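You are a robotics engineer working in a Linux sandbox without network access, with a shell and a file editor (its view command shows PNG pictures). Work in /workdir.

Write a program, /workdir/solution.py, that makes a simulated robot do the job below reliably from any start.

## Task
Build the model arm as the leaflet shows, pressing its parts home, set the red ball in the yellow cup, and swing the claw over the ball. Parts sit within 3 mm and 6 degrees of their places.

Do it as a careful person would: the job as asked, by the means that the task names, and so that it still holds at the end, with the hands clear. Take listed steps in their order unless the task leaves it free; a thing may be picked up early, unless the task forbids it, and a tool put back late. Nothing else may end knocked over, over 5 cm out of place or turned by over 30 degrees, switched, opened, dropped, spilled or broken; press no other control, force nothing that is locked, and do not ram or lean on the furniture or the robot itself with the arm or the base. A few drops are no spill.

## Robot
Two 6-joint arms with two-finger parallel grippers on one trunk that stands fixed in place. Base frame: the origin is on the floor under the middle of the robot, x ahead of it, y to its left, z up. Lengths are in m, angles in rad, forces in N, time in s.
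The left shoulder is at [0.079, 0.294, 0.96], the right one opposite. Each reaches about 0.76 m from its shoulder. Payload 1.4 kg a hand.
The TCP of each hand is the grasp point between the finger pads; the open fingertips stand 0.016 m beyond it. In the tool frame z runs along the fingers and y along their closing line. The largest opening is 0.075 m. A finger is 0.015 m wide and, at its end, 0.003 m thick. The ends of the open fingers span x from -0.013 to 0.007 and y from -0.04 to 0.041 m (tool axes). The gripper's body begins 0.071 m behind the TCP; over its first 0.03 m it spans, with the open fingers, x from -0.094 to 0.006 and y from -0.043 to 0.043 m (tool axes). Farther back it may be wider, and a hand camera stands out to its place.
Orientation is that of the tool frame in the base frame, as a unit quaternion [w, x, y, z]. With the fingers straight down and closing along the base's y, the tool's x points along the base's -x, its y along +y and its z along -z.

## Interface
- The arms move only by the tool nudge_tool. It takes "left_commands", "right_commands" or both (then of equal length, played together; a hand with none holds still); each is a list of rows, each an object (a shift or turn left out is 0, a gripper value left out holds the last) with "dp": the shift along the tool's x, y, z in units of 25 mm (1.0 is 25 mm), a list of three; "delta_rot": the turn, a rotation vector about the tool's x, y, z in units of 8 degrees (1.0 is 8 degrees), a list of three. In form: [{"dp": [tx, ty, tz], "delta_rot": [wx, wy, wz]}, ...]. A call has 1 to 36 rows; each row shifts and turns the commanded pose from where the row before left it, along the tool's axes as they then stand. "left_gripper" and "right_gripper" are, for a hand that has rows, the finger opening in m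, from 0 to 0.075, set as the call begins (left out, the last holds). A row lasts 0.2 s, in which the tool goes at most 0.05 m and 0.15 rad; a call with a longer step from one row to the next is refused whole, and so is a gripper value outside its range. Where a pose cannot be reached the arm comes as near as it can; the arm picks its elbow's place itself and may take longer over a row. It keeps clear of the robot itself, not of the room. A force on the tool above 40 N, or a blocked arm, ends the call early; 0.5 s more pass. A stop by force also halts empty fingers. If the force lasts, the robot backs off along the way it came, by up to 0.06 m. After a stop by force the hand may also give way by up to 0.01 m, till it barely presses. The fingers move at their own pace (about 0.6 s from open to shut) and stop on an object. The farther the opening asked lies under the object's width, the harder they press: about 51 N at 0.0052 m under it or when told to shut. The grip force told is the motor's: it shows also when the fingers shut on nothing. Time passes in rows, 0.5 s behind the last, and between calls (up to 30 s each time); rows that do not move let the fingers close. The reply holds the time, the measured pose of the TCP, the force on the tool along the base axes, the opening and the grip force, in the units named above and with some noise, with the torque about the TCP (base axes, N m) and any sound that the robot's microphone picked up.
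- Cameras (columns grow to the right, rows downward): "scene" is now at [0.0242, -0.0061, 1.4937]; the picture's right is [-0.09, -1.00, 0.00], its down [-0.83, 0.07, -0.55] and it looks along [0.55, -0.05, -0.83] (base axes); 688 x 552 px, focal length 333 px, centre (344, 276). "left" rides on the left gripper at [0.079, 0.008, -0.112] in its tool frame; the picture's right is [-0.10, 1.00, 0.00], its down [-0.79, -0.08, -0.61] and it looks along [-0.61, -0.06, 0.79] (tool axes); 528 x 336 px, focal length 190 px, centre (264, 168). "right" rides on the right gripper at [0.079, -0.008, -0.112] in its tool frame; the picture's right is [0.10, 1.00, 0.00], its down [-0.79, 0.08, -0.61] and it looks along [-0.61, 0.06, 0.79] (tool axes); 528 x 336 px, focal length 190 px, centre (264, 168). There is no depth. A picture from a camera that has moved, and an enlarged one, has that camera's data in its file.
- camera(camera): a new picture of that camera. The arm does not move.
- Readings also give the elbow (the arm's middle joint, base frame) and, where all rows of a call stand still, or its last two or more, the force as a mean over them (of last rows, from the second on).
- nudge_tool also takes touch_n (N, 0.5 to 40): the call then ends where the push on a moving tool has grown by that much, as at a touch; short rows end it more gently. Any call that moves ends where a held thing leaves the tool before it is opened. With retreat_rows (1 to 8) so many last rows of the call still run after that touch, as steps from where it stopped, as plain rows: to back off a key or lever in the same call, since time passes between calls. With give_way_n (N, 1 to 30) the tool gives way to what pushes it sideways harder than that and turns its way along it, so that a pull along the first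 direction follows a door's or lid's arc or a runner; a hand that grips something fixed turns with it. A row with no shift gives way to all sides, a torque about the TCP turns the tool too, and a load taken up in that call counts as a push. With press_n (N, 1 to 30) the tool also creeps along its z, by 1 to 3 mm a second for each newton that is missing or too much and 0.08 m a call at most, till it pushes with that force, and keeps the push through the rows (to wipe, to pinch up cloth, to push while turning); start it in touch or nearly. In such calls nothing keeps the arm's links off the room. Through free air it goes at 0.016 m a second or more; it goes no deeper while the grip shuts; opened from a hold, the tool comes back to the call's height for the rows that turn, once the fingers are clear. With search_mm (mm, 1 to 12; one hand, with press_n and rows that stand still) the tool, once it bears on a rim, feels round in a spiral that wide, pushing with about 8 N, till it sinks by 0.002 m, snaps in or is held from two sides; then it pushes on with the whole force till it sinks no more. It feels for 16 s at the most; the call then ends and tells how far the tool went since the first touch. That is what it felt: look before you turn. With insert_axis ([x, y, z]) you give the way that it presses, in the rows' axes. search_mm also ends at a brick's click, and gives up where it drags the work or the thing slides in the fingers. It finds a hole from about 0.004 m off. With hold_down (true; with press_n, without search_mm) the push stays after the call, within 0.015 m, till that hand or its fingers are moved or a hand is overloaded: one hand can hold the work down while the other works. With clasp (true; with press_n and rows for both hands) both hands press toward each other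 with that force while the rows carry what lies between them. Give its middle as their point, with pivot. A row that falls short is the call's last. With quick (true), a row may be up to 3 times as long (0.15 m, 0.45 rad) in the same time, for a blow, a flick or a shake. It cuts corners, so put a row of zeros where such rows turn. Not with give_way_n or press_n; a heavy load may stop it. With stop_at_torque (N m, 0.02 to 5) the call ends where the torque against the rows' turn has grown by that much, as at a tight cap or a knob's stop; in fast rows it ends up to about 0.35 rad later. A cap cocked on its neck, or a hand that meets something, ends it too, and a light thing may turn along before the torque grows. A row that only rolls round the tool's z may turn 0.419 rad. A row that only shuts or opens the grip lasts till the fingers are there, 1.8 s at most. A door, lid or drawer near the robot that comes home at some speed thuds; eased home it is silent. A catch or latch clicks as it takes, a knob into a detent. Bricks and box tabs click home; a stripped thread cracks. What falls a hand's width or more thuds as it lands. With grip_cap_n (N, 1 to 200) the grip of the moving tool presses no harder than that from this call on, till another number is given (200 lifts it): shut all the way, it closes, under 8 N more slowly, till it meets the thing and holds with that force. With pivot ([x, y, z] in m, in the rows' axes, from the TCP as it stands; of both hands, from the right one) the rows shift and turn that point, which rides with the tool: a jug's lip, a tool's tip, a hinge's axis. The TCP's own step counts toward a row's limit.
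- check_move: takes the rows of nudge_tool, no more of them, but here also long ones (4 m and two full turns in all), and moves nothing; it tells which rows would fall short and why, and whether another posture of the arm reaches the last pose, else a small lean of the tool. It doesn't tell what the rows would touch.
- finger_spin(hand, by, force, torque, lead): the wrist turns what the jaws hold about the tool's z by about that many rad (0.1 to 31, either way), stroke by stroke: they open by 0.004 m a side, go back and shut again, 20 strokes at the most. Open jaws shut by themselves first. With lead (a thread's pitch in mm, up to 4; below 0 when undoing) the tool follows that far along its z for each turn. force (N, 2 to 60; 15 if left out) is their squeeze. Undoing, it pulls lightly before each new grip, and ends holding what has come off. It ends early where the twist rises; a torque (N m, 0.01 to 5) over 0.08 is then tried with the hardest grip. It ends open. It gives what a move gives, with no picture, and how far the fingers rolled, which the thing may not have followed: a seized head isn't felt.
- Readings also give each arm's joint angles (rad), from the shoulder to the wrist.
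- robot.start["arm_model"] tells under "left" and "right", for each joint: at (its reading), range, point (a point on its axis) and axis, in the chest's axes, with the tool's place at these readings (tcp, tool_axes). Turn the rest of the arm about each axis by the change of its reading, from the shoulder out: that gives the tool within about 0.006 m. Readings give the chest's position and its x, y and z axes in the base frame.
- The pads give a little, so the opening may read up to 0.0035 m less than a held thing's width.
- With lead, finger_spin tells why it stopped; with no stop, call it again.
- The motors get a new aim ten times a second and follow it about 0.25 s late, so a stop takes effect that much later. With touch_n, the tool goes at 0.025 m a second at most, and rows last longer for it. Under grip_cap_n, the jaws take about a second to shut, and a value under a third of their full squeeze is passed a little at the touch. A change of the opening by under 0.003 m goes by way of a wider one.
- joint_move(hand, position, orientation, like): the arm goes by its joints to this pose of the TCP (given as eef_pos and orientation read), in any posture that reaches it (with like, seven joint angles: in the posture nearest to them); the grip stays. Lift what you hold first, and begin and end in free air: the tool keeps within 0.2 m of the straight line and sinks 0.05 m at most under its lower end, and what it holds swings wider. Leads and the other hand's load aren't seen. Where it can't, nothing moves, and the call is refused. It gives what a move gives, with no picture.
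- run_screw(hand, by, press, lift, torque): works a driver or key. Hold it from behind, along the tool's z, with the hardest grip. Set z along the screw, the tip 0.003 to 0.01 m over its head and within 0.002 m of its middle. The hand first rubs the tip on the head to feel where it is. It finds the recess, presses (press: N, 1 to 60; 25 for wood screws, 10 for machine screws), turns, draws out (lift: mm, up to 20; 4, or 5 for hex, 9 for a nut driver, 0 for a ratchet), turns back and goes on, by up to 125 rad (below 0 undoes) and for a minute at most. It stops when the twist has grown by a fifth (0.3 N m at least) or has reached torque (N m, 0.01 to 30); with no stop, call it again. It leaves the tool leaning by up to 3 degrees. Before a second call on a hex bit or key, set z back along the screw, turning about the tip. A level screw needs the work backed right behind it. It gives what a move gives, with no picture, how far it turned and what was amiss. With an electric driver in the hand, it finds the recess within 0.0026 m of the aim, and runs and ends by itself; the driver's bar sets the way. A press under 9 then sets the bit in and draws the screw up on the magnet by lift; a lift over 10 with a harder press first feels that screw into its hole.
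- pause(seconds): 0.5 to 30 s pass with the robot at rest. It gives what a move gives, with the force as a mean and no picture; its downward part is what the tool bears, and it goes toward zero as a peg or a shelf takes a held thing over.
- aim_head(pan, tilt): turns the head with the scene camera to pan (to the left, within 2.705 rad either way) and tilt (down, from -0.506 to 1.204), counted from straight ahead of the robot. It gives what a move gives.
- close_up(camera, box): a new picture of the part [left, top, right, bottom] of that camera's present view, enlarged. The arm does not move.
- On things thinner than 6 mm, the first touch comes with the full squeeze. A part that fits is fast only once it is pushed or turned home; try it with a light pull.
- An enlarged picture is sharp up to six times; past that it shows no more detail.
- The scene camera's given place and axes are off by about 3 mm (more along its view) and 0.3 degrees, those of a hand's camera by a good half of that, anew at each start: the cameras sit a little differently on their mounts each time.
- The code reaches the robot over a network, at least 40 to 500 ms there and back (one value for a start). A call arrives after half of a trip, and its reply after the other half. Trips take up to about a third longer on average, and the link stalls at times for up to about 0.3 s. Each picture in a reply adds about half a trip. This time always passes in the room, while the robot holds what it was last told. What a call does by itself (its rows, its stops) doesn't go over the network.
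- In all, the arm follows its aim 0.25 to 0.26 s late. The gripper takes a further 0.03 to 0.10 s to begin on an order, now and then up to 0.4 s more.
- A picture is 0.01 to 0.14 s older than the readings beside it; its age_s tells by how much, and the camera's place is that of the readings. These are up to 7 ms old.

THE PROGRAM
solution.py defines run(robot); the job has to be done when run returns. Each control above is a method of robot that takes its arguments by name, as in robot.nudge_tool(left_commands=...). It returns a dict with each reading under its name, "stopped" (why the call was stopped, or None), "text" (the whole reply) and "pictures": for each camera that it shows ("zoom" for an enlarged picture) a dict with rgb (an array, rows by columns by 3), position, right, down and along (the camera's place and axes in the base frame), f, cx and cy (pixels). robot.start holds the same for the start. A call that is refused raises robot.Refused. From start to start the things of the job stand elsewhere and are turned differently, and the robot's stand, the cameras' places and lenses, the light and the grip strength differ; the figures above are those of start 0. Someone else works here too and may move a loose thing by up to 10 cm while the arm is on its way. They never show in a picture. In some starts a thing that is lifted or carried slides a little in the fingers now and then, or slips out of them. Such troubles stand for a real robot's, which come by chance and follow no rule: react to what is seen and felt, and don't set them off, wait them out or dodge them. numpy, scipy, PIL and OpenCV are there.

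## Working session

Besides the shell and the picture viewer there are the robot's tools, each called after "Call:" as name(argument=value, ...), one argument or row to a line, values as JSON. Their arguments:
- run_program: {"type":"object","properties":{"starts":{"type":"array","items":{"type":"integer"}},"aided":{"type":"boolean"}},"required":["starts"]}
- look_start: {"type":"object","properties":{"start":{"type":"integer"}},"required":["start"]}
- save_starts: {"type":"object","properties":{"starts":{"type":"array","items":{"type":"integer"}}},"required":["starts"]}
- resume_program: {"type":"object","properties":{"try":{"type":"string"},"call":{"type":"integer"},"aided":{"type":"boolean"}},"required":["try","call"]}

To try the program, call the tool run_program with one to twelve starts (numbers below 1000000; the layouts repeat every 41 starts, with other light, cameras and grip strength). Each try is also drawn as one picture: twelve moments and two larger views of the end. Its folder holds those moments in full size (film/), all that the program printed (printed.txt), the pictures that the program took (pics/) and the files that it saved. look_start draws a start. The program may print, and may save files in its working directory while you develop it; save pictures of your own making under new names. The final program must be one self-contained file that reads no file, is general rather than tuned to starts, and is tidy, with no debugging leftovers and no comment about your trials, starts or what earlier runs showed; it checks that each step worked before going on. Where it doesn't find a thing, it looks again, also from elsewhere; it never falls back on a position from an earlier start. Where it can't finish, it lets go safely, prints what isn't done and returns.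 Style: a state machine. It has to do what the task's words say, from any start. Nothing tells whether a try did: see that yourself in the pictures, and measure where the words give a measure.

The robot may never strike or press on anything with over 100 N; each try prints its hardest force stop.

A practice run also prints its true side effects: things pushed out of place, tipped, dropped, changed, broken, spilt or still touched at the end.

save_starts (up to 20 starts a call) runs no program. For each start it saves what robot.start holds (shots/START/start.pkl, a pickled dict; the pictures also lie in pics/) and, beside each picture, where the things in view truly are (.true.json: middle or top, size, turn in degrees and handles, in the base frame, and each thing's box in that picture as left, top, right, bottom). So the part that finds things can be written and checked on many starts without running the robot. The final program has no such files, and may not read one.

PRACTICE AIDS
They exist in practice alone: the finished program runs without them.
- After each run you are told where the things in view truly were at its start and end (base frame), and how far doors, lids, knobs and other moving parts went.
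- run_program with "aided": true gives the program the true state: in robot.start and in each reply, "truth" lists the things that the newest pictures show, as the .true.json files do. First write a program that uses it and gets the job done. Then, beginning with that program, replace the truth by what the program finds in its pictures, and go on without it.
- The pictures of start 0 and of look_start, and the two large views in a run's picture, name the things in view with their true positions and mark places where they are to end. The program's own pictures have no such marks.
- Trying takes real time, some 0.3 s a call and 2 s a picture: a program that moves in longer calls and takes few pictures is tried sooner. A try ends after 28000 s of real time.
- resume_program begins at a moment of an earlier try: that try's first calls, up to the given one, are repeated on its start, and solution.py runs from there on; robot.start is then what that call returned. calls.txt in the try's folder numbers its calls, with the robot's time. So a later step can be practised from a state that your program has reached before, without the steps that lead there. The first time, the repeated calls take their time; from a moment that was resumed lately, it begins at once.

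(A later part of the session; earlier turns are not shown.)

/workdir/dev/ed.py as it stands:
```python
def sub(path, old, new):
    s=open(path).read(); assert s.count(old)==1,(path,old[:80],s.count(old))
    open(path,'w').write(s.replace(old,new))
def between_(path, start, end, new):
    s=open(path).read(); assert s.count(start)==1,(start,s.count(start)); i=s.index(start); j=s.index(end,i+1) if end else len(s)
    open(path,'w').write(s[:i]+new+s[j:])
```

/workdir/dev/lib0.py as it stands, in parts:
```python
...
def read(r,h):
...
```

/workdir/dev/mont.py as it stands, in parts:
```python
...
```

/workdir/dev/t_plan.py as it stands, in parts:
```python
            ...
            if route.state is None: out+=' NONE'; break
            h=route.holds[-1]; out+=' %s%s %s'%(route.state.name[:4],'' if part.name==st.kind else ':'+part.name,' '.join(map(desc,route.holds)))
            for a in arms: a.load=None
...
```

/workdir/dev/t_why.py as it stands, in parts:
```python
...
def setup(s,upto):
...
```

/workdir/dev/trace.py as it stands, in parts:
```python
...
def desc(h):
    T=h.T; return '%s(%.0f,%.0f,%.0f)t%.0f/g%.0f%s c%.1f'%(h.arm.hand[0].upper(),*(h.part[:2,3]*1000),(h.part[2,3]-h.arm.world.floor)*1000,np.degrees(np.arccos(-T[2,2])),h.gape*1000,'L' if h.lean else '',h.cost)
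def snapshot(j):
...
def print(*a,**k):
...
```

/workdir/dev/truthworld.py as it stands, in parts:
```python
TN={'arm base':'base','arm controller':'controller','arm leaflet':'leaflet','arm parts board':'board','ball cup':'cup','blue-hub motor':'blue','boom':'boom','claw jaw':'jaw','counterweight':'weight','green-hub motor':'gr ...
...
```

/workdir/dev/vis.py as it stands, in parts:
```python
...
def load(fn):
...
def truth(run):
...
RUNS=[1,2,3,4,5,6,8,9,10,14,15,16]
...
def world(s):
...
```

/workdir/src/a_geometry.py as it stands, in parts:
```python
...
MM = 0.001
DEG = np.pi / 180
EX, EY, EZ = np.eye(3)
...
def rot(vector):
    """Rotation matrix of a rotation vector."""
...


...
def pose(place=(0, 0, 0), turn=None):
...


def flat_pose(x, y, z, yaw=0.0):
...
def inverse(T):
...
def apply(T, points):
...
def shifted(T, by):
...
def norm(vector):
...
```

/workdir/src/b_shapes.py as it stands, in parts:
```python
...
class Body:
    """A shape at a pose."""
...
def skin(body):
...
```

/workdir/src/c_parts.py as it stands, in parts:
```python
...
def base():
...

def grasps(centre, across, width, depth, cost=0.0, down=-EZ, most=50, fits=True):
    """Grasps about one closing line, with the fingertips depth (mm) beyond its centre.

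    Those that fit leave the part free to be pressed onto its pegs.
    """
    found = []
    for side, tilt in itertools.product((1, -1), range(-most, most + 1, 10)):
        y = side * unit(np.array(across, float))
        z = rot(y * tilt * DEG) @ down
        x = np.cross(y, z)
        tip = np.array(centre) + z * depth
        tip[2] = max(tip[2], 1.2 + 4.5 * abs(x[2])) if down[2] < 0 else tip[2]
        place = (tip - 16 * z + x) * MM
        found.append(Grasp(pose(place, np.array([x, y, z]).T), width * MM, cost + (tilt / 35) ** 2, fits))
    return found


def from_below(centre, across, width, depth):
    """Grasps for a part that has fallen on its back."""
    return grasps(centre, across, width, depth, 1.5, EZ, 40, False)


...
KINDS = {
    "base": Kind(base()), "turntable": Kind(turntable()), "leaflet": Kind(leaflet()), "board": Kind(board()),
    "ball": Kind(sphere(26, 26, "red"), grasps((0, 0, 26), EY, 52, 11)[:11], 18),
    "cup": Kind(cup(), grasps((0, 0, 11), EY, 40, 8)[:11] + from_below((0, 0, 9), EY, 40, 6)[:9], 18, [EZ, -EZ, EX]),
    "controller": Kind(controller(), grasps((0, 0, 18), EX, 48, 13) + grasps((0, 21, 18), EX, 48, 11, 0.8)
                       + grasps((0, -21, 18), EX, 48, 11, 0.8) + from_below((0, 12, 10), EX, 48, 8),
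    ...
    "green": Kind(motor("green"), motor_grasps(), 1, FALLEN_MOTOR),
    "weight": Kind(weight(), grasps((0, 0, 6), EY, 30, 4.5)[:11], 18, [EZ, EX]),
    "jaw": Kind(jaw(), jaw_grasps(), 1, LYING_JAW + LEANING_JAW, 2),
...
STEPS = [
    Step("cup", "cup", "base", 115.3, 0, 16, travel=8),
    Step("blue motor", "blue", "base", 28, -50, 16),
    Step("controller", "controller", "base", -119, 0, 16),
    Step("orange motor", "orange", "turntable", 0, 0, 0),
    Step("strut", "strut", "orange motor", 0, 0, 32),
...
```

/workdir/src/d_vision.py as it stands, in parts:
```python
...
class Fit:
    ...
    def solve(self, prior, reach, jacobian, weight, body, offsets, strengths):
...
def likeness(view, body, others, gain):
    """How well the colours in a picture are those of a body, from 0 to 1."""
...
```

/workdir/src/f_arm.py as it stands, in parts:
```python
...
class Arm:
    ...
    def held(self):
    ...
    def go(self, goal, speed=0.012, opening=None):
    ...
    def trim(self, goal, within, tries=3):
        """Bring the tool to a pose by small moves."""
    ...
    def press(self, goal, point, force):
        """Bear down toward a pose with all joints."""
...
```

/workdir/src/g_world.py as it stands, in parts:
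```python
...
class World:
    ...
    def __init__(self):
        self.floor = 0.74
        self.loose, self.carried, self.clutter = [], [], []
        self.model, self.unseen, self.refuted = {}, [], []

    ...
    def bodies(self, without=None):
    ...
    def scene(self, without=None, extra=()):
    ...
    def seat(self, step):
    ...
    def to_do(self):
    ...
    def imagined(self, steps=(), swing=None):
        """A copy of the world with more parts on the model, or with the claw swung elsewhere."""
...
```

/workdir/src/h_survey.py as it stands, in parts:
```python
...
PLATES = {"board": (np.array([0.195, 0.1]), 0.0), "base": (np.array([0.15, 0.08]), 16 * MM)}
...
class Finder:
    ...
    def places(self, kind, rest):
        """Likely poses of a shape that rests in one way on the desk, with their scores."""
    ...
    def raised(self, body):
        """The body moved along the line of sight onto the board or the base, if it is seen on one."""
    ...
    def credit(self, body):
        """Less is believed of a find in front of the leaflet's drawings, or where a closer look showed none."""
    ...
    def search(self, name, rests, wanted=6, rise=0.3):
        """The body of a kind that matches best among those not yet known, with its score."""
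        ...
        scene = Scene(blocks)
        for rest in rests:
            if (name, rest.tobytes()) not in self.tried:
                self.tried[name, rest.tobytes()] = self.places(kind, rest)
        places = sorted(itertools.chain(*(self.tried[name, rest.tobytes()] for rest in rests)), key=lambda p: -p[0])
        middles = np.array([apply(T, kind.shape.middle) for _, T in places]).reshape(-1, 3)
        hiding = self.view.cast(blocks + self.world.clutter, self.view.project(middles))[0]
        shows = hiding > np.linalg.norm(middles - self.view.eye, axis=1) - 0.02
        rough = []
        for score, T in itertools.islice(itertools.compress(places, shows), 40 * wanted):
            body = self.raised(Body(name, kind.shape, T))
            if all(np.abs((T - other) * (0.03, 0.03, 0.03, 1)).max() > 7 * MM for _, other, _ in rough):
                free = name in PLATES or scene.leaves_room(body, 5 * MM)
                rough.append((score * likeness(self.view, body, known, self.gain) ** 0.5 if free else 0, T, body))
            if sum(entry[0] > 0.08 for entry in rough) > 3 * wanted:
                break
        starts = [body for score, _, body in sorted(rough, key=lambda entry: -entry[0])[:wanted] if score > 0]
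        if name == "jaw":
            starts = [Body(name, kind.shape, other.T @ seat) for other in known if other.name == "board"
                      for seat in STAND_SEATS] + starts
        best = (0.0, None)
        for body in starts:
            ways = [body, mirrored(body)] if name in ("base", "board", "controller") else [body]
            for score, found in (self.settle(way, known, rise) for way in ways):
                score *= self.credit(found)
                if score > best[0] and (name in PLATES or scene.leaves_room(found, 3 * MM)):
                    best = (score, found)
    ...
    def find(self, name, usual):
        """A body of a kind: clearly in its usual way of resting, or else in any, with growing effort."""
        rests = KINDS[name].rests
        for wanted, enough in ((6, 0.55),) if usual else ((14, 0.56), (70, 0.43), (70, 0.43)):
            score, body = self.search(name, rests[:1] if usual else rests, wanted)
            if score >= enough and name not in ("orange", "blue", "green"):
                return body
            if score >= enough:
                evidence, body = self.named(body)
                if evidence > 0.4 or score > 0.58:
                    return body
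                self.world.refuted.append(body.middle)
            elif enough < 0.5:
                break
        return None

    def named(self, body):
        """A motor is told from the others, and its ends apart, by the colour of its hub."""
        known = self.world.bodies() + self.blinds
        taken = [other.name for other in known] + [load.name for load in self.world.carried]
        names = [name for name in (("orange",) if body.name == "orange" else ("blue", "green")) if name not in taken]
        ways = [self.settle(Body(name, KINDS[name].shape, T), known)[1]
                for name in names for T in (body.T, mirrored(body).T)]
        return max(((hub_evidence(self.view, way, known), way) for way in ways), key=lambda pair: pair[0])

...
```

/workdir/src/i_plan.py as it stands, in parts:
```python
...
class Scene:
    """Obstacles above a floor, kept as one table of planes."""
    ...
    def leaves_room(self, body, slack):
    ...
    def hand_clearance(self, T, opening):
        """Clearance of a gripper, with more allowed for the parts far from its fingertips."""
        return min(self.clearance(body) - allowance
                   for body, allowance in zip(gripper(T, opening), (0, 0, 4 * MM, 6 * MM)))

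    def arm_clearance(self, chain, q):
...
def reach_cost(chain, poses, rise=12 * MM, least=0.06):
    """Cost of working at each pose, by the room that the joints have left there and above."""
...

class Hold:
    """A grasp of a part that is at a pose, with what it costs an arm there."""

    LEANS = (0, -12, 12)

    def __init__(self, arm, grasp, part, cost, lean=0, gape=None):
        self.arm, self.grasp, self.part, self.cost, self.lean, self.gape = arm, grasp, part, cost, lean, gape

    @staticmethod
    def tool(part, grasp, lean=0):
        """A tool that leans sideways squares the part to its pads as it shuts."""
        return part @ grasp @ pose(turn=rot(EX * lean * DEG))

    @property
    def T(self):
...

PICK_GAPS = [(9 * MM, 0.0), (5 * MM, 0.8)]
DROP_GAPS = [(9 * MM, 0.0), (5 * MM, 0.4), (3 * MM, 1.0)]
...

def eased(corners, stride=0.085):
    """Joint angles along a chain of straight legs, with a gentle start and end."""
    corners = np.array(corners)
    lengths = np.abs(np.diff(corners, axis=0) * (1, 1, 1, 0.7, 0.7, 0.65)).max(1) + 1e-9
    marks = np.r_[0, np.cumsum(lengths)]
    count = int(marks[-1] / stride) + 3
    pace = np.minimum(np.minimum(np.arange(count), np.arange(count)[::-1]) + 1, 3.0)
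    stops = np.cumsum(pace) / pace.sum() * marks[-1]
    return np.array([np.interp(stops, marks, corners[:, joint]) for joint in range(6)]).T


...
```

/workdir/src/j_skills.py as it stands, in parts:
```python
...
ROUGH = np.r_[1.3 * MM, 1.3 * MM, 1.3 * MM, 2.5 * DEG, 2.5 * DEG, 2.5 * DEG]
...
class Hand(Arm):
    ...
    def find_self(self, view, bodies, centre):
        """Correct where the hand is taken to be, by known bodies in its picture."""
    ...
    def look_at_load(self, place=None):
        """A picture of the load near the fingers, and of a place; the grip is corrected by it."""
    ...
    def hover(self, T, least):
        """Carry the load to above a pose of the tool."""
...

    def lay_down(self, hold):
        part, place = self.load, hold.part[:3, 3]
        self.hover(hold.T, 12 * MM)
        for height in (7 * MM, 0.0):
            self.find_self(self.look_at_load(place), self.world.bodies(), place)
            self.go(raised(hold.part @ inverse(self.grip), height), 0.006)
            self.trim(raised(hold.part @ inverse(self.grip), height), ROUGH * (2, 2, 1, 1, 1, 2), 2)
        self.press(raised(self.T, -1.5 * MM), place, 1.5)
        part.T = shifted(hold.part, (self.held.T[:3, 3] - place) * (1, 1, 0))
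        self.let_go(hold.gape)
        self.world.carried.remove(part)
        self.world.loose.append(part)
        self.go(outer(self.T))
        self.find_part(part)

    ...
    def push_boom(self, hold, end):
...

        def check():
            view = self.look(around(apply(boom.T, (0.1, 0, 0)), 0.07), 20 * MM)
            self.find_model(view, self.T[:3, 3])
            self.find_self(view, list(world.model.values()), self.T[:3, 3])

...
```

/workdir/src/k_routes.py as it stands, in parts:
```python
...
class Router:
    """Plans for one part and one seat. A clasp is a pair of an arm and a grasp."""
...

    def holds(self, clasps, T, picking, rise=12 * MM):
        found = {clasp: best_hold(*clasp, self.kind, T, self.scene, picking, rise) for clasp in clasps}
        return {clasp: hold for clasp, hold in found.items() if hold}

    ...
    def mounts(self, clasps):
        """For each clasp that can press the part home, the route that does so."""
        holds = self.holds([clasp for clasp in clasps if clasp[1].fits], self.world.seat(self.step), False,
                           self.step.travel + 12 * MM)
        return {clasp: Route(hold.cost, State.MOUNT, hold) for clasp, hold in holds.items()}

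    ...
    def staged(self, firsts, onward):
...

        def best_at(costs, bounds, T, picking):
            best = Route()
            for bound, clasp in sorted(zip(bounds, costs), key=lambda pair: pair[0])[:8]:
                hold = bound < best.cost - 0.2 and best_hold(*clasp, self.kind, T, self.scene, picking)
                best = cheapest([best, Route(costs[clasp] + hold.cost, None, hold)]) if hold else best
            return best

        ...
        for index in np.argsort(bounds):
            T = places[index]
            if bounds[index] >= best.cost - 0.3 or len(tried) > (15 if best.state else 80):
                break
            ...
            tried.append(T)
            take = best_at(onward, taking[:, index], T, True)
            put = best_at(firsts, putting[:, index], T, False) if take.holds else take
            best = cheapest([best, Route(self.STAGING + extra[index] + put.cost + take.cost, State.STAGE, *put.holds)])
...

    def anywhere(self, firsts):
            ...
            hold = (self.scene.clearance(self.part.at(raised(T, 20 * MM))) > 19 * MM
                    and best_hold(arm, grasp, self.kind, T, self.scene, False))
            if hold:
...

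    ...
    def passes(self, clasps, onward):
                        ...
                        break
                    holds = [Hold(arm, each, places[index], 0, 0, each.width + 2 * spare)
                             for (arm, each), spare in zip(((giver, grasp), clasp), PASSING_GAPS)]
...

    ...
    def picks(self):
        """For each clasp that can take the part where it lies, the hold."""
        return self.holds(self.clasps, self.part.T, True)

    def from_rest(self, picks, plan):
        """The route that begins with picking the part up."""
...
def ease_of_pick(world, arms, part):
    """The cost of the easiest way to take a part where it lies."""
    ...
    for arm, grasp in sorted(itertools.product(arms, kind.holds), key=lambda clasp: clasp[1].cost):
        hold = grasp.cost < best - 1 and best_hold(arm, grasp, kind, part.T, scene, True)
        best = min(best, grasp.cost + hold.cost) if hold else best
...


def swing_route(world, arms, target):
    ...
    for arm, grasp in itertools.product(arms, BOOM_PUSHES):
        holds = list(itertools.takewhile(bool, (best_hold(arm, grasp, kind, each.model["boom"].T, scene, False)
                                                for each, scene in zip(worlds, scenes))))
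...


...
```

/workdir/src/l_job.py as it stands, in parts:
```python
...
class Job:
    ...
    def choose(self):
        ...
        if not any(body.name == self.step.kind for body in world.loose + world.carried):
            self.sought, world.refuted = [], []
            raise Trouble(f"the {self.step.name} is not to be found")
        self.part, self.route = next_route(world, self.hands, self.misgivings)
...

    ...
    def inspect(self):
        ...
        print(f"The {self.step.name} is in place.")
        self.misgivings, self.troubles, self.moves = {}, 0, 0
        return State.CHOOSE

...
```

```bash
cd /workdir && python3 - <<'P'
exec(open('dev/ed.py').read())
h='src/h_survey.py'
between_(h,'        rough = []\n','        starts = [body for score','''        rough = []
        for score, T in itertools.islice(itertools.compress(places, shows), 60 * wanted):
            body = self.raised(Body(name, kind.shape, T))
            near = [other for _, other, there in rough if norm(there.middle - body.middle) < 25 * MM]
            if len(near) < 10 and all(np.abs((T - other) * (0.03, 0.03, 0.03, 1)).max() > 7 * MM for other in near):
                free = name in PLATES or scene.leaves_room(body, 5 * MM)
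                score *= (likeness(self.view, body, known, self.gain) ** 0.5 * self.credit(body)) if free else 0
                rough.append((score, T, body))
                if sum(entry[0] > 0.08 for entry in rough) > 4 * wanted:
                    break
''')
between_(h,'        for wanted, enough in','    def named(','''        least = self.world.least_score
        for wanted, enough in ((6, 0.55),) if usual else ((14, 0.56), (70, least), (70, least)):
            score, body = self.search(name, rests[:1] if usual else rests, wanted)
            if score >= enough and name not in ("orange", "blue", "green"):
                return body
            if score >= enough:
                evidence, body = self.named(body)
                if evidence > 0.4 or score > 0.58:
                    return body
                self.world.refuted.append(body.middle)
            elif enough == least:
                break
        return None

''')
sub('src/g_world.py','''        self.floor = 0.74
''','''        self.floor, self.least_score = 0.74, 0.5
''')
sub('src/l_job.py','''            self.sought, world.refuted = [], []
''','''            self.sought, world.refuted, world.least_score = [], [], 0.4
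''')
sub('src/l_job.py','''        self.misgivings, self.troubles, self.moves = {}, 0, 0
''','''        self.misgivings, self.troubles, self.moves, self.world.least_score = {}, 0, 0, 0.5
''')
P
python3 dev/t_survey.py 2 6 5 10 > /tmp/a.txt 2>&1 &
cat > /tmp/t.py <<'P'
exec(open('dev/t_why.py').read().split("if __name__")[0])
w,arms=setup(10,0); part=max([b for b in w.loose if b.name=='weight'],key=lambda b:b.T[0,3]); a=arms[1]
for g in KINDS['weight'].holds:
    for t in KINDS['weight'].turns:
        T=part.T@t@g.T; c=reach_cost(a.chain,T)
        if c<np.inf:
            print('tilt %.0f c %.1f'%(np.degrees(np.arccos(-T[2,2])),c),'xz %.2f'%T[2,0],[(b.name,round(Scene([b]).hand_clearance(raised(T,.0025),.04)*1000,1)) for b in w.bodies(part)+w.clutter if Scene([b]).hand_clearance(T,.04)<.01],round(Scene([],w.floor).hand_clearance(raised(T,.0025),.04)*1000,1),round(Scene([part]).hand_clearance(T,.04)*1000,1),round(w.scene().arm_clearance(a.chain,a.chain.solve(T)[0])*1000))
for s in (8,9):
  for k in (3,4,5,6,8,9):
    w,arms=setup(s,k); steps=w.to_do(); part=max([b for b in w.loose if b.name=='jaw'],key=lambda b:b.T[0,3])
    print(s,STEPS[k].name,'now %.1f after %.1f'%(ease_of_pick(w,arms,part),ease_of_pick(w.imagined(steps[:1]),arms,part)),'dist %.2f'%norm(part.middle-w.seat(steps[0])[:3,3]))
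P
python3 /tmp/t.py; wait; cat /tmp/a.txt
```

```text
tilt 50 c 0.2 xz -0.77 [('base', np.float64(-11.6))] 0.9 5.0 40
tilt 50 c 0.2 xz -0.77 [('base', np.float64(-11.7))] 0.9 5.0 40
tilt 50 c 0.2 xz -0.77 [('base', np.float64(-11.3)), ('turntable', np.float64(-12.6))] 0.9 5.0 40
tilt 50 c 0.2 xz -0.77 [('base', np.float64(-13.5)), ('turntable', np.float64(-16.7))] 0.9 5.0 40
8 orange motor now 5.2 after 5.2 dist 0.20
8 strut now 5.2 after inf dist 0.20
8 boom now inf after inf dist 0.21
8 lower counterweight now inf after inf dist 0.26
8 green motor now inf after inf dist 0.21
8 left jaw now inf after inf dist 0.16
9 orange motor now 5.3 after 5.3 dist 0.18
9 strut now 5.3 after 5.3 dist 0.18
9 boom now 5.3 after inf dist 0.20
9 lower counterweight now inf after inf dist 0.25
9 green motor now inf after inf dist 0.19
9 left jaw now inf after inf dist 0.14
2 74s missing ['blue'] BAD ['blue'] tt 54.8 3 ['blue 0.52', 'blue+ 0.48', 'blue+ 0.55', 'blue+ 0.44'] again 17s
6 71s missing ['jaw'] BAD ['jaw'] tt 55.0 4 ['jaw 0.30', 'jaw+ 0.41', 'jaw+ 0.42'] again 17s
5 63s missing [] BAD [] tt 55.1 4 ['jaw 0.50'] again 1s
10 52s missing [] BAD [] tt 54.9 2 ['jaw 0.36'] again 1s
```

```bash
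cd /workdir && cat > /tmp/t.py <<'P'
exec(open('dev/vis.py').read()); exec(open('dev/truthworld.py').read())
for s in range(20):
    seen={}
    src=[t for f in glob.glob('shots/%d/pics/*.true.json'%s) for t in (lambda j: j if isinstance(j,list) else j['things'])(json.load(open(f)))]
    if s in RUNS: src+=truth('runs/009_start%d'%s)
    for t in src:
        if t['name'] in TN: seen[(t['name'],tuple(t['centre']))]=t
    T=list(seen.values()); b=[t for t in T if t['name']=='arm parts board'][0]; B=inverse(flat_pose(*b['centre'][:2],0,b['yaw']*DEG)); base=[t for t in T if t['name']=='arm base'][0]
    out=[]
    for t in T:
        n=TN[t['name']]; p=apply(B,np.array(t['centre']))
        if n in('board','base','leaflet','turntable'): continue
        r=min(norm(np.array(t['centre'][:2])-(.06,y)) for y in(.3,-.3))
        if (abs(p[0])>.185 or abs(p[1])>.09 or (n!='jaw' and t['tilt']>3)) and (n!='ball' or r>.55): out.append('%s(%.0f,%.0f)r%.0f y%.0f t%.0f'%(n,*np.array(t['centre'][:2])*1000,r*1000,t['yaw'],t['tilt']))
    print(s,'n%d'%len(T),'base(%.0f,%.0f)'%(base['centre'][0]*1000,base['centre'][1]*1000),' '.join(out))
P
python3 /tmp/t.py
```

```text
0 n16 base(517,-199) weight(419,149)r389 y146 t0 jaw(427,33)r454 y38 t102Traceback (most recent call last):
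  File "/tmp/t.py", line 8, in <module>
    T=list(seen.values()); b=[t for t in T if t['name']=='arm parts board'][0]; B=inverse(flat_pose(*b['centre'][:2],0,b['yaw']*DEG)); base=[t for t in T if t['name']=='arm base'][0]
                             ~~~~~~~~~~~~~~~~~~~~~~~~~~~~~~~~~~~~~~~~~~~~~~^^^
IndexError: list index out of range
```

```bash
cd /workdir && sed -i "s/    T=list(seen.values()); b=/    T=list(seen.values())\n    if not all(any(t['name']==n for t in T) for n in('arm parts board','arm base')): print(s,'no board',len(T)); continue\n    b=/" /tmp/t.py && python3 /tmp/t.py
```

```text
0 n16 base(517,-199) weight(419,149)r389 y146 t0 jaw(427,33)r454 y38 t102
1 no board 14
2 n15 base(512,-297) weight(419,-52)r436 y21 t0 jaw(654,-324)r594 y-170 t89 ball(593,-517)r575 y-97 t27 blue(724,210)r670 y178 t13
3 n16 base(397,-301) weight(258,45)r323 y39 t0 green(276,-287)r216 y-99 t0
4 n15 base(509,-244) weight(403,84)r405 y144 t0
5 n16 base(435,-200) weight(562,356)r505 y-103 t0 jaw(561,-317)r501 y-27 t89 jaw(303,-68)r336 y-6 t76
6 n16 base(448,-300) weight(580,215)r527 y24 t0 jaw(556,-326)r497 y-121 t89
7 no board 13
8 n16 base(465,-215) weight(367,62)r388 y67 t0 jaw(390,-27)r428 y94 t89 weight(371,244)r316 y132 t0 jaw(657,-203)r605 y153 t89 ball(626,-360)r569 y-113 t27
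9 n15 base(493,-160) weight(369,82)r378 y-106 t0 jaw(654,-189)r604 y162 t89 weight(370,207)r324 y-169 t0
10 n15 base(534,-361) weight(425,-49)r443 y-158 t0 jaw(499,-178)r456 y90 t89 weight(699,-403)r647 y23 t0 ball(567,-567)r573 y-89 t27 strut(663,174)r616 y71 t0
11 n16 base(428,-194) jaw(575,-233)r519 y-120 t89 jaw(326,78)r346 y0 t89 blue(573,349)r515 y-143 t0 green(321,174)r290 y-91 t0
12 no board 13
13 n16 base(461,-144) 
14 no board 13
15 n16 base(433,-210) weight(318,-85)r336 y171 t0 jaw(616,-258)r558 y17 t89 jaw(475,-15)r503 y-28 t90 green(319,88)r335 y100 t0
16 n16 base(463,-297) cup(624,246)r567 y83 t0 orange(369,-6)r427 y90 t0
17 no board 14
18 n15 base(535,-240) weight(695,-299)r635 y113 t0 weight(408,50)r428 y-36 t0 green(412,146)r384 y86 t0
19 n15 base(545,-217) weight(417,48)r437 y0 t0
```

```bash
cd /workdir && cat > /tmp/t.py <<'P'
exec(open('dev/t_why.py').read().split("if __name__")[0])
w,arms=setup(8,4); a=arms[1]
for least in(.06,0):
    out=[]
    for t in range(0,70,10):
        R=rot(EY*(np.pi-t*DEG)); rs=np.arange(.3,.8,.002); P=np.array([pose((.06+r,-.3,.745),R)@pose(-EZ*.016) for r in rs]); ok=reach_cost(a.chain,P,least=least)<np.inf
        out.append((t,round(rs[ok].min(),3),round(rs[ok].max(),3)))
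    print(least,[(t,float(x),float(y)) for t,x,y in out])
print(a.chain.points[0],a.chain.limits.round(2).tolist())
steps=w.to_do(); part=max([b for b in w.loose if b.name=='jaw'],key=lambda b:b.T[0,3])
index = max(i for i, step in enumerate(steps) if step.kind == part.name)
ro=Router(w.imagined(steps[:index]), arms, part, steps[index], {}); picks=Router(w, arms, part, steps[0], {}).picks()
for (arm,g),h in picks.items(): print(arm.hand,KINDS['jaw'].holds.index(g),g.cost,h.cost,h.lean,h.gape,np.degrees(np.arccos(-h.T[2,2])))
print(part.T.round(2))
import cProfile,pstats
pr=cProfile.Profile(); pr.enable(); r=ro.from_rest(picks,ro.aside); pr.disable(); print(r.state,r.cost); pstats.Stats(pr).sort_stats('tottime').print_stats(8)
P
python3 /tmp/t.py | cut -c1-200
```

```text
0.06 [(0, 0.3, 0.474), (10, 0.3, 0.524), (20, 0.3, 0.57), (30, 0.3, 0.616), (40, 0.3, 0.658), (50, 0.31, 0.694), (60, 0.348, 0.724)]
0 [(0, 0.3, 0.478), (10, 0.3, 0.526), (20, 0.3, 0.572), (30, 0.3, 0.618), (40, 0.3, 0.66), (50, 0.3, 0.698), (60, 0.336, 0.728)]
[ 0.06 -0.3   0.92] [[-2.58, 3.02], [-1.54, 2.06], [0.03, 3.05], [-1.54, 1.54], [0.03, 3.11], [-2.06, 2.06]]
right 38 2.3061224489795915 2.881203084713475 12 0.02960863596441992 30.147240846621262
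[[-0.18  0.86 -0.49  0.63]
 [ 0.09 -0.48 -0.87 -0.21]
 [-0.98 -0.2   0.01  0.75]
 [ 0.    0.    0.    1.  ]]
None inf
         1398602 function calls (1382362 primitive calls) in 17.545 seconds

   Ordered by: internal time
   List reduced from 178 to 8 due to restriction <8>

   ncalls  tottime  percall  cumtime  percall filename:lineno(function)
      762    4.965    0.007    6.348    0.008 /workdir/src/e_kinematics.py:50(solve)
    92990    1.979    0.000    1.979    0.000 {method 'reduce' of 'numpy.ufunc' objects}
     7269    1.902    0.000    4.732    0.001 /workdir/src/i_plan.py:28(distance)
     6399    1.539    0.000    1.539    0.000 {method 'reduceat' of 'numpy.ufunc' objects}
     7121    0.773    0.000    7.314    0.001 /workdir/src/i_plan.py:41(clearance)
    45001    0.592    0.000    0.592    0.000 {built-in method numpy.array}
    37931    0.546    0.000    0.560    0.000 /workdir/src/a_geometry.py:53(apply)
     4453    0.431    0.000    0.431    0.000 {method 'copy' of 'numpy.ndarray' objects}
```

```bash
cd /workdir && python3 - <<'P'
exec(open('dev/ed.py').read())
c='src/c_parts.py'
between_(c,'def grasps(centre','        y = side * unit','''TILTS = (0, 10, -10, 20, -20, 30, -30, 38, -38, 44, -44, 50, -50, 60, -60)


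def grasps(centre, across, width, depth, cost=0.0, down=-EZ, most=50, fits=True):
    """Grasps about one closing line, with the fingertips depth (mm) beyond its centre.

    Those that fit leave the part free to be pressed onto its pegs.
    """
    found = []
    for side, tilt in itertools.product((1, -1), (tilt for tilt in TILTS if abs(tilt) <= most)):
''')
sub(c,'''def from_below(''','''def one_sided(found):
    """A round part has no need of the same grasps from its other side."""
    return found[:len(found) // 2]


def from_below(''')
sub(c,'grasps((0, 0, 26), EY, 52, 11)[:11]','one_sided(grasps((0, 0, 26), EY, 52, 11))')
sub(c,'''grasps((0, 0, 11), EY, 40, 8)[:11] + from_below((0, 0, 9), EY, 40, 6)[:9], 18, [EZ, -EZ, EX]),''','''one_sided(grasps((0, 0, 11), EY, 40, 8)) + one_sided(from_below((0, 0, 9), EY, 40, 6)),
                18, [EZ, -EZ, EX]),''')
sub(c,'''grasps((0, 0, 6), EY, 30, 4.5)[:11], 18, [EZ, EX]),''','''one_sided(grasps((0, 0, 6), EY, 30, 4.5))
                   + one_sided(grasps((0, 0, 8), EY, 30, 3, 2.0)), 18, [EZ, EX]),''')
p='src/i_plan.py'
sub(p,'(0, 0, 4 * MM, 6 * MM)','(0, 0, 4 * MM, 5 * MM)')
between_(p,'class Hold:','    def check(','''class Hold:
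    """A grasp of a part that is at a pose, with the tool's pose T and what it costs an arm there."""

    def __init__(self, arm, grasp, part, T, cost=0.0, gape=None):
        self.arm, self.grasp, self.part, self.T, self.cost, self.gape = arm, grasp, part, T, cost, gape

''')
between_(p,'PICK_GAPS = ','def eased(','''class Manner:
    """How a part may be held: the gaps beside it, and the leans and swivels of the tool, each with a cost.

    A tool that is askew squares the part to its pads as it shuts, and lets it settle as it opens.
    """

    def __init__(self, gaps, leans=(0,), swivels=(0,)):
        self.gaps = [(spare * MM, cost) for spare, cost in gaps]
        self.askew = [(rot(EX * lean * DEG), rot(EZ * swivel * DEG), abs(lean) / 8 + abs(swivel) / 10)
                      for lean, swivel in itertools.product(leans, swivels)]


TAKING = Manner([(9, 0.0), (5, 0.8)], (0, -12, 12), (0, -20, 20))
LAYING = Manner([(9, 0.0), (5, 0.4), (3, 1.0)], (0, -14, 14))
FITTING = Manner([(9, 0.0), (5, 0.4), (3, 1.0)])
PASSING_GAPS = (6 * MM, 9 * MM)


def lowest(shape, T):
    return (apply(T, shape.skin[:, :3])[:, 2] - shape.skin[:, 3]).min()


def best_hold(arm, grasp, kind, T, scene, manner, rise=12 * MM):
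    """The best way to have a part at T in a grasp, or None."""
    if (T @ grasp.T)[2, 2] > -0.2 and len(kind.turns) == 1:
        return None
    askew = manner.askew if len(kind.turns) == 1 and kind.shape.radius < 0.08 else manner.askew[:1]
    ways = [(T @ turn, *each) for turn in kind.turns for each in askew]
    tools = np.array([part @ grasp.T for part, *_ in ways])
    for tool, (_, lean, swivel, _) in zip(tools, ways):
        tip = apply(tool, 10 * MM * EZ)
        tool[:3, :3] = swivel @ tool[:3, :3] @ lean
        tool[:3, 3] = tip - 10 * MM * tool[:3, 2]
    costs = reach_cost(arm.chain, tools, rise, 0.02 if grasp.taken else 0.06) + [each[-1] for each in ways]
    costs[tools[:, 2, 2] > -0.4] = np.inf
    best = None
    for index in np.argsort(costs):
        if costs[index] >= (best.cost - 0.2 if best else np.inf):
            break
        part, tool = ways[index][0], tools[index]
        if manner is LAYING:
            tool = raised(tool, lowest(kind.shape, part) - lowest(kind.shape, tool @ inverse(grasp.T)))
        hold = Hold(arm, grasp, part, tool, costs[index])
        hold.check(scene, Scene([Body("", kind.shape, part)]), manner.gaps)
        if hold.cost < (best.cost if best else np.inf):
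            best = hold
    return best


''')
k='src/k_routes.py'
s=open(k).read()
s=s.replace('T, picking, rise=12 * MM)','T, manner, rise=12 * MM)').replace('self.scene, picking, rise)','self.scene, manner, rise)')
s=s.replace('self.world.seat(self.step), False,','self.world.seat(self.step), FITTING,')
s=s.replace('def best_at(costs, bounds, T, picking)','def best_at(costs, bounds, T, manner)').replace('T, self.scene, picking)','T, self.scene, manner)')
s=s.replace('taking[:, index], T, True)','taking[:, index], T, TAKING)').replace('putting[:, index], T, False)','putting[:, index], T, LAYING)')
s=s.replace('T, self.scene, False))','T, self.scene, LAYING))').replace('self.part.T, True)','self.part.T, TAKING)').replace('part.T, scene, True)','part.T, scene, TAKING)').replace('.T, scene, False)','.T, scene, FITTING)')
s=s.replace('Hold(arm, each, places[index], 0, 0, each.width + 2 * spare)','Hold(arm, each, places[index], places[index] @ each.T, gape=each.width + 2 * spare)')
open(k,'w').write(s)
j='src/j_skills.py'
between_(j,'    def lay_down(self, hold):','        self.press(raised(self.T, -1.5','''    def lay_down(self, hold):
        part, place = self.load, hold.part[:3, 3]
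        self.hover(hold.T, 12 * MM)
        for height in (7 * MM, 0.0):
            self.find_self(self.look_at_load(place), self.world.bodies(), place)
            goal = raised(hold.T @ inverse(hold.grasp.T) @ inverse(self.grip), height)
            self.go(goal, 0.006)
            self.trim(goal, ROUGH * (2, 2, 1, 1, 1, 2), 2)
''')
sub(j,'''        self.press(raised(self.T, -1.5 * MM), place, 1.5)
        part.T = shifted(hold.part, (self.held.T[:3, 3] - place) * (1, 1, 0))
''','''        self.press(raised(self.T, -1.5 * MM), place, 1.0)
        part.T = shifted(hold.part, (self.T[:3, 3] - goal[:3, 3]) * (1, 1, 0))
''')
sub(j,'''            goal = raised(hold.T @ inverse(hold.grasp.T) @ inverse(self.grip), height)
''','''            goal = raised(hold.T @ inverse(self.grip @ hold.grasp.T), height)
''')
P
grep -n "True\|False" src/k_routes.py | grep -v taken; sed -i "s/'L' if h.lean else ''/'L' if norm(gap(h.T,h.part@h.grasp.T)[3:])>.02 else ''/" dev/t_plan.py dev/trace.py
sed -i "s/out+=' %s%s %s'%(route.state.name\[:4\],'' if part.name==st.kind else ':'+part.name,' '.join(map(desc,route.holds)))/out+=' %s%s %s'%(route.state.name[:4],'' if not part or part.name==st.kind else ':'+part.name,' '.join(map(desc,route.holds)))\n            if route.state==State.SWING: w.model=w.imagined(swing=route.angle).model; out+=' to %.0f'%(route.angle\/DEG); continue/" dev/t_plan.py
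(LIM=8 python3 dev/t_plan.py 8 10 15 > /tmp/a.txt 2>&1 & LIM=8 python3 dev/t_plan.py 9 14 16 > /tmp/b.txt 2>&1; wait; cat /tmp/a.txt /tmp/b.txt)
```

```text
Still running in the background as job /tmp/bash_jobs.1000/94ec7bdb6123 (pid 5380).
```

```bash
cd /workdir; ls; cat /tmp/bash_jobs.1000/94ec7bdb6123/rc 2>/dev/null; cat /tmp/a.txt; echo ----; cat /tmp/b.txt; ps aux | grep python | head; wc -l src/*.py dev/*.py
```

```text
__pycache__
bak
dev
mk.sh
pics
runs
shots
solution.py
src
start0
tab.py
tab2.py
== start 8
23.4 strut PICK:jaw R(634,-214,13)t34/g30L c4.2 STAG:jaw R(456,132,18)t34/g22L c4.0 PICK R(481,90,5)t38/g38 c0.1 MOUN R(462,-173,60)t38/g38 c0.2 72s
8.8 left jaw PICK L(456,132,18)t11/g24 c0.5 HAND L(395,0,220)t49/g18 c0.0 R(395,0,220)t46/g42 c0.0 MOUN R(603,-251,151)t38/g42 c1.4 31s
10.7 right ja PICK L(370,-16,13)t15/g24L c1.8 HAND L(425,70,160)t36/g18 c0.0 R(425,70,160)t57/g42 c0.0 MOUN R(589,-272,151)t38/g42 c1.3 20s
total 259s
== start 10
9.7 boom PICK:weight R(707,-404,-0)t44/g48 c1.8 STAG:weight R(545,-25,5)t44/g48 c0.4 PICK L(481,143,5)t0/g38 c0.2 STAG L(488,60,5)t0/g38 c0.3 PICK R(488,60,5)t30/g38 c0.5 MOUN R(559,-329,135)t30/g38 c0.1 19s
11.4 left jaw SWIN R(559,-329,135)t30/g38 c1.8 to 20 PICK L(622,-39,19)t34/g24 c1.2 HAND L(494,70,160)t63/g18 c0.0 R(494,70,160)t51/g42 c0.0 MOUN R(615,-458,151)t44/g42 c1.4 14s
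15.7 right ja PICK R(525,-188,13)t5/g24 c0.1 STAG R(509,18,19)t11/g24 c0.4 PICK L(509,18,19)t19/g28L c2.1 HAND L(504,0,130)t47/g22 c0.0 R(504,0,130)t73/g42 c0.0 MOUN R(591,-468,151)t38/g42 c1.3 33s
total 148s
== start 15
13.0 boom PICK:jaw R(623,-237,13)t21/g30 c0.4 STAG:jaw R(394,73,18)t21/g30 c0.3 PICK L(374,295,5)t0/g38 c0.2 STAG L(400,190,5)t0/g38 c0.2 PICK R(400,190,5)t30/g38 c0.5 MOUN R(452,-179,135)t30/g38 c0.1 62s
8.5 left jaw PICK L(394,73,18)t11/g28 c1.2 HAND L(385,70,160)t55/g22 c0.0 R(385,70,160)t37/g42 c0.0 MOUN R(571,-244,151)t30/g42 c1.7 33s
8.4 right ja PICK L(498,-5,12)t14/g24 c0.5 HAND L(385,70,160)t26/g18 c0.0 R(385,70,160)t55/g42 c0.0 MOUN R(557,-266,151)t30/g42 c1.2 16s
total 209s
----
== start 9
21.9 boom PICK:jaw R(639,-197,13)t40/g30L c2.3 STAG:jaw R(488,153,18)t39/g30 c0.9 PICK L(430,348,5)t20/g38 c0.6 HAND L(417,0,220)t45/g32 c0.0 R(417,0,220)t27/g38 c0.0 MOUN R(518,-125,135)t44/g38 c0.2 37s
9.6 left jaw PICK L(488,153,18)t11/g24 c0.5 HAND L(417,0,220)t49/g18 c0.0 R(417,0,220)t48/g42 c0.0 MOUN R(637,-191,151)t50/g42 c1.4 26s
10.6 right ja PICK L(494,103,18)t11/g29 c1.2 HAND L(447,70,160)t43/g23 c0.0 R(447,70,160)t54/g42 c0.0 MOUN R(622,-213,151)t44/g42 c1.4 19s
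total 141s
== start 14
13.0 boom PICK:jaw R(623,-291,13)t31/g30 c0.5 STAG:jaw R(484,118,18)t31/g30 c0.5 PICK L(379,244,5)t0/g38 c0.2 STAG L(388,135,5)t0/g38 c0.3 PICK R(388,135,5)t20/g38 c0.4 MOUN R(430,-241,135)t20/g38 c0.1 93s
8.2 left jaw PICK L(484,118,18)t11/g28 c1.2 HAND L(377,70,160)t44/g22 c0.0 R(377,70,160)t49/g42 c0.0 MOUN R(549,-308,151)t20/g42 c1.8 24s
13.6 right ja PICK L(526,-90,9)t32/g29L c3.2 HAND L(387,0,130)t68/g23 c0.0 R(387,0,130)t45/g42 c0.0 MOUN R(534,-329,151)t10/g42 c2.2 10s
agent     5514  0.0  0.0   4320  2596 ?        S    21:12   0:00 grep python
    88 src/a_geometry.py
   186 src/b_shapes.py
   292 src/c_parts.py
   282 src/d_vision.py
    75 src/e_kinematics.py
   246 src/f_arm.py
    60 src/g_world.py
   284 src/h_survey.py
   207 src/i_plan.py
   372 src/j_skills.py
   298 src/k_routes.py
   152 src/l_job.py
    19 dev/an1.py
    17 dev/ba.py
    44 dev/ba2.py
    26 dev/ba3.py
    43 dev/ba4.py
    56 dev/cad.py
    29 dev/e10.py
    35 dev/e11.py
    14 dev/e12.py
    18 dev/e13.py
    24 dev/e17.py
     6 dev/ed.py
    17 dev/kin0.py
    73 dev/lib0.py
    21 dev/meas.py
    10 dev/mont.py
    21 dev/show.py
    24 dev/t_plan.py
    17 dev/t_survey.py
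    20 dev/t_why.py
    75 dev/trace.py
    17 dev/truthworld.py
    41 dev/vis.py
  3209 total
```

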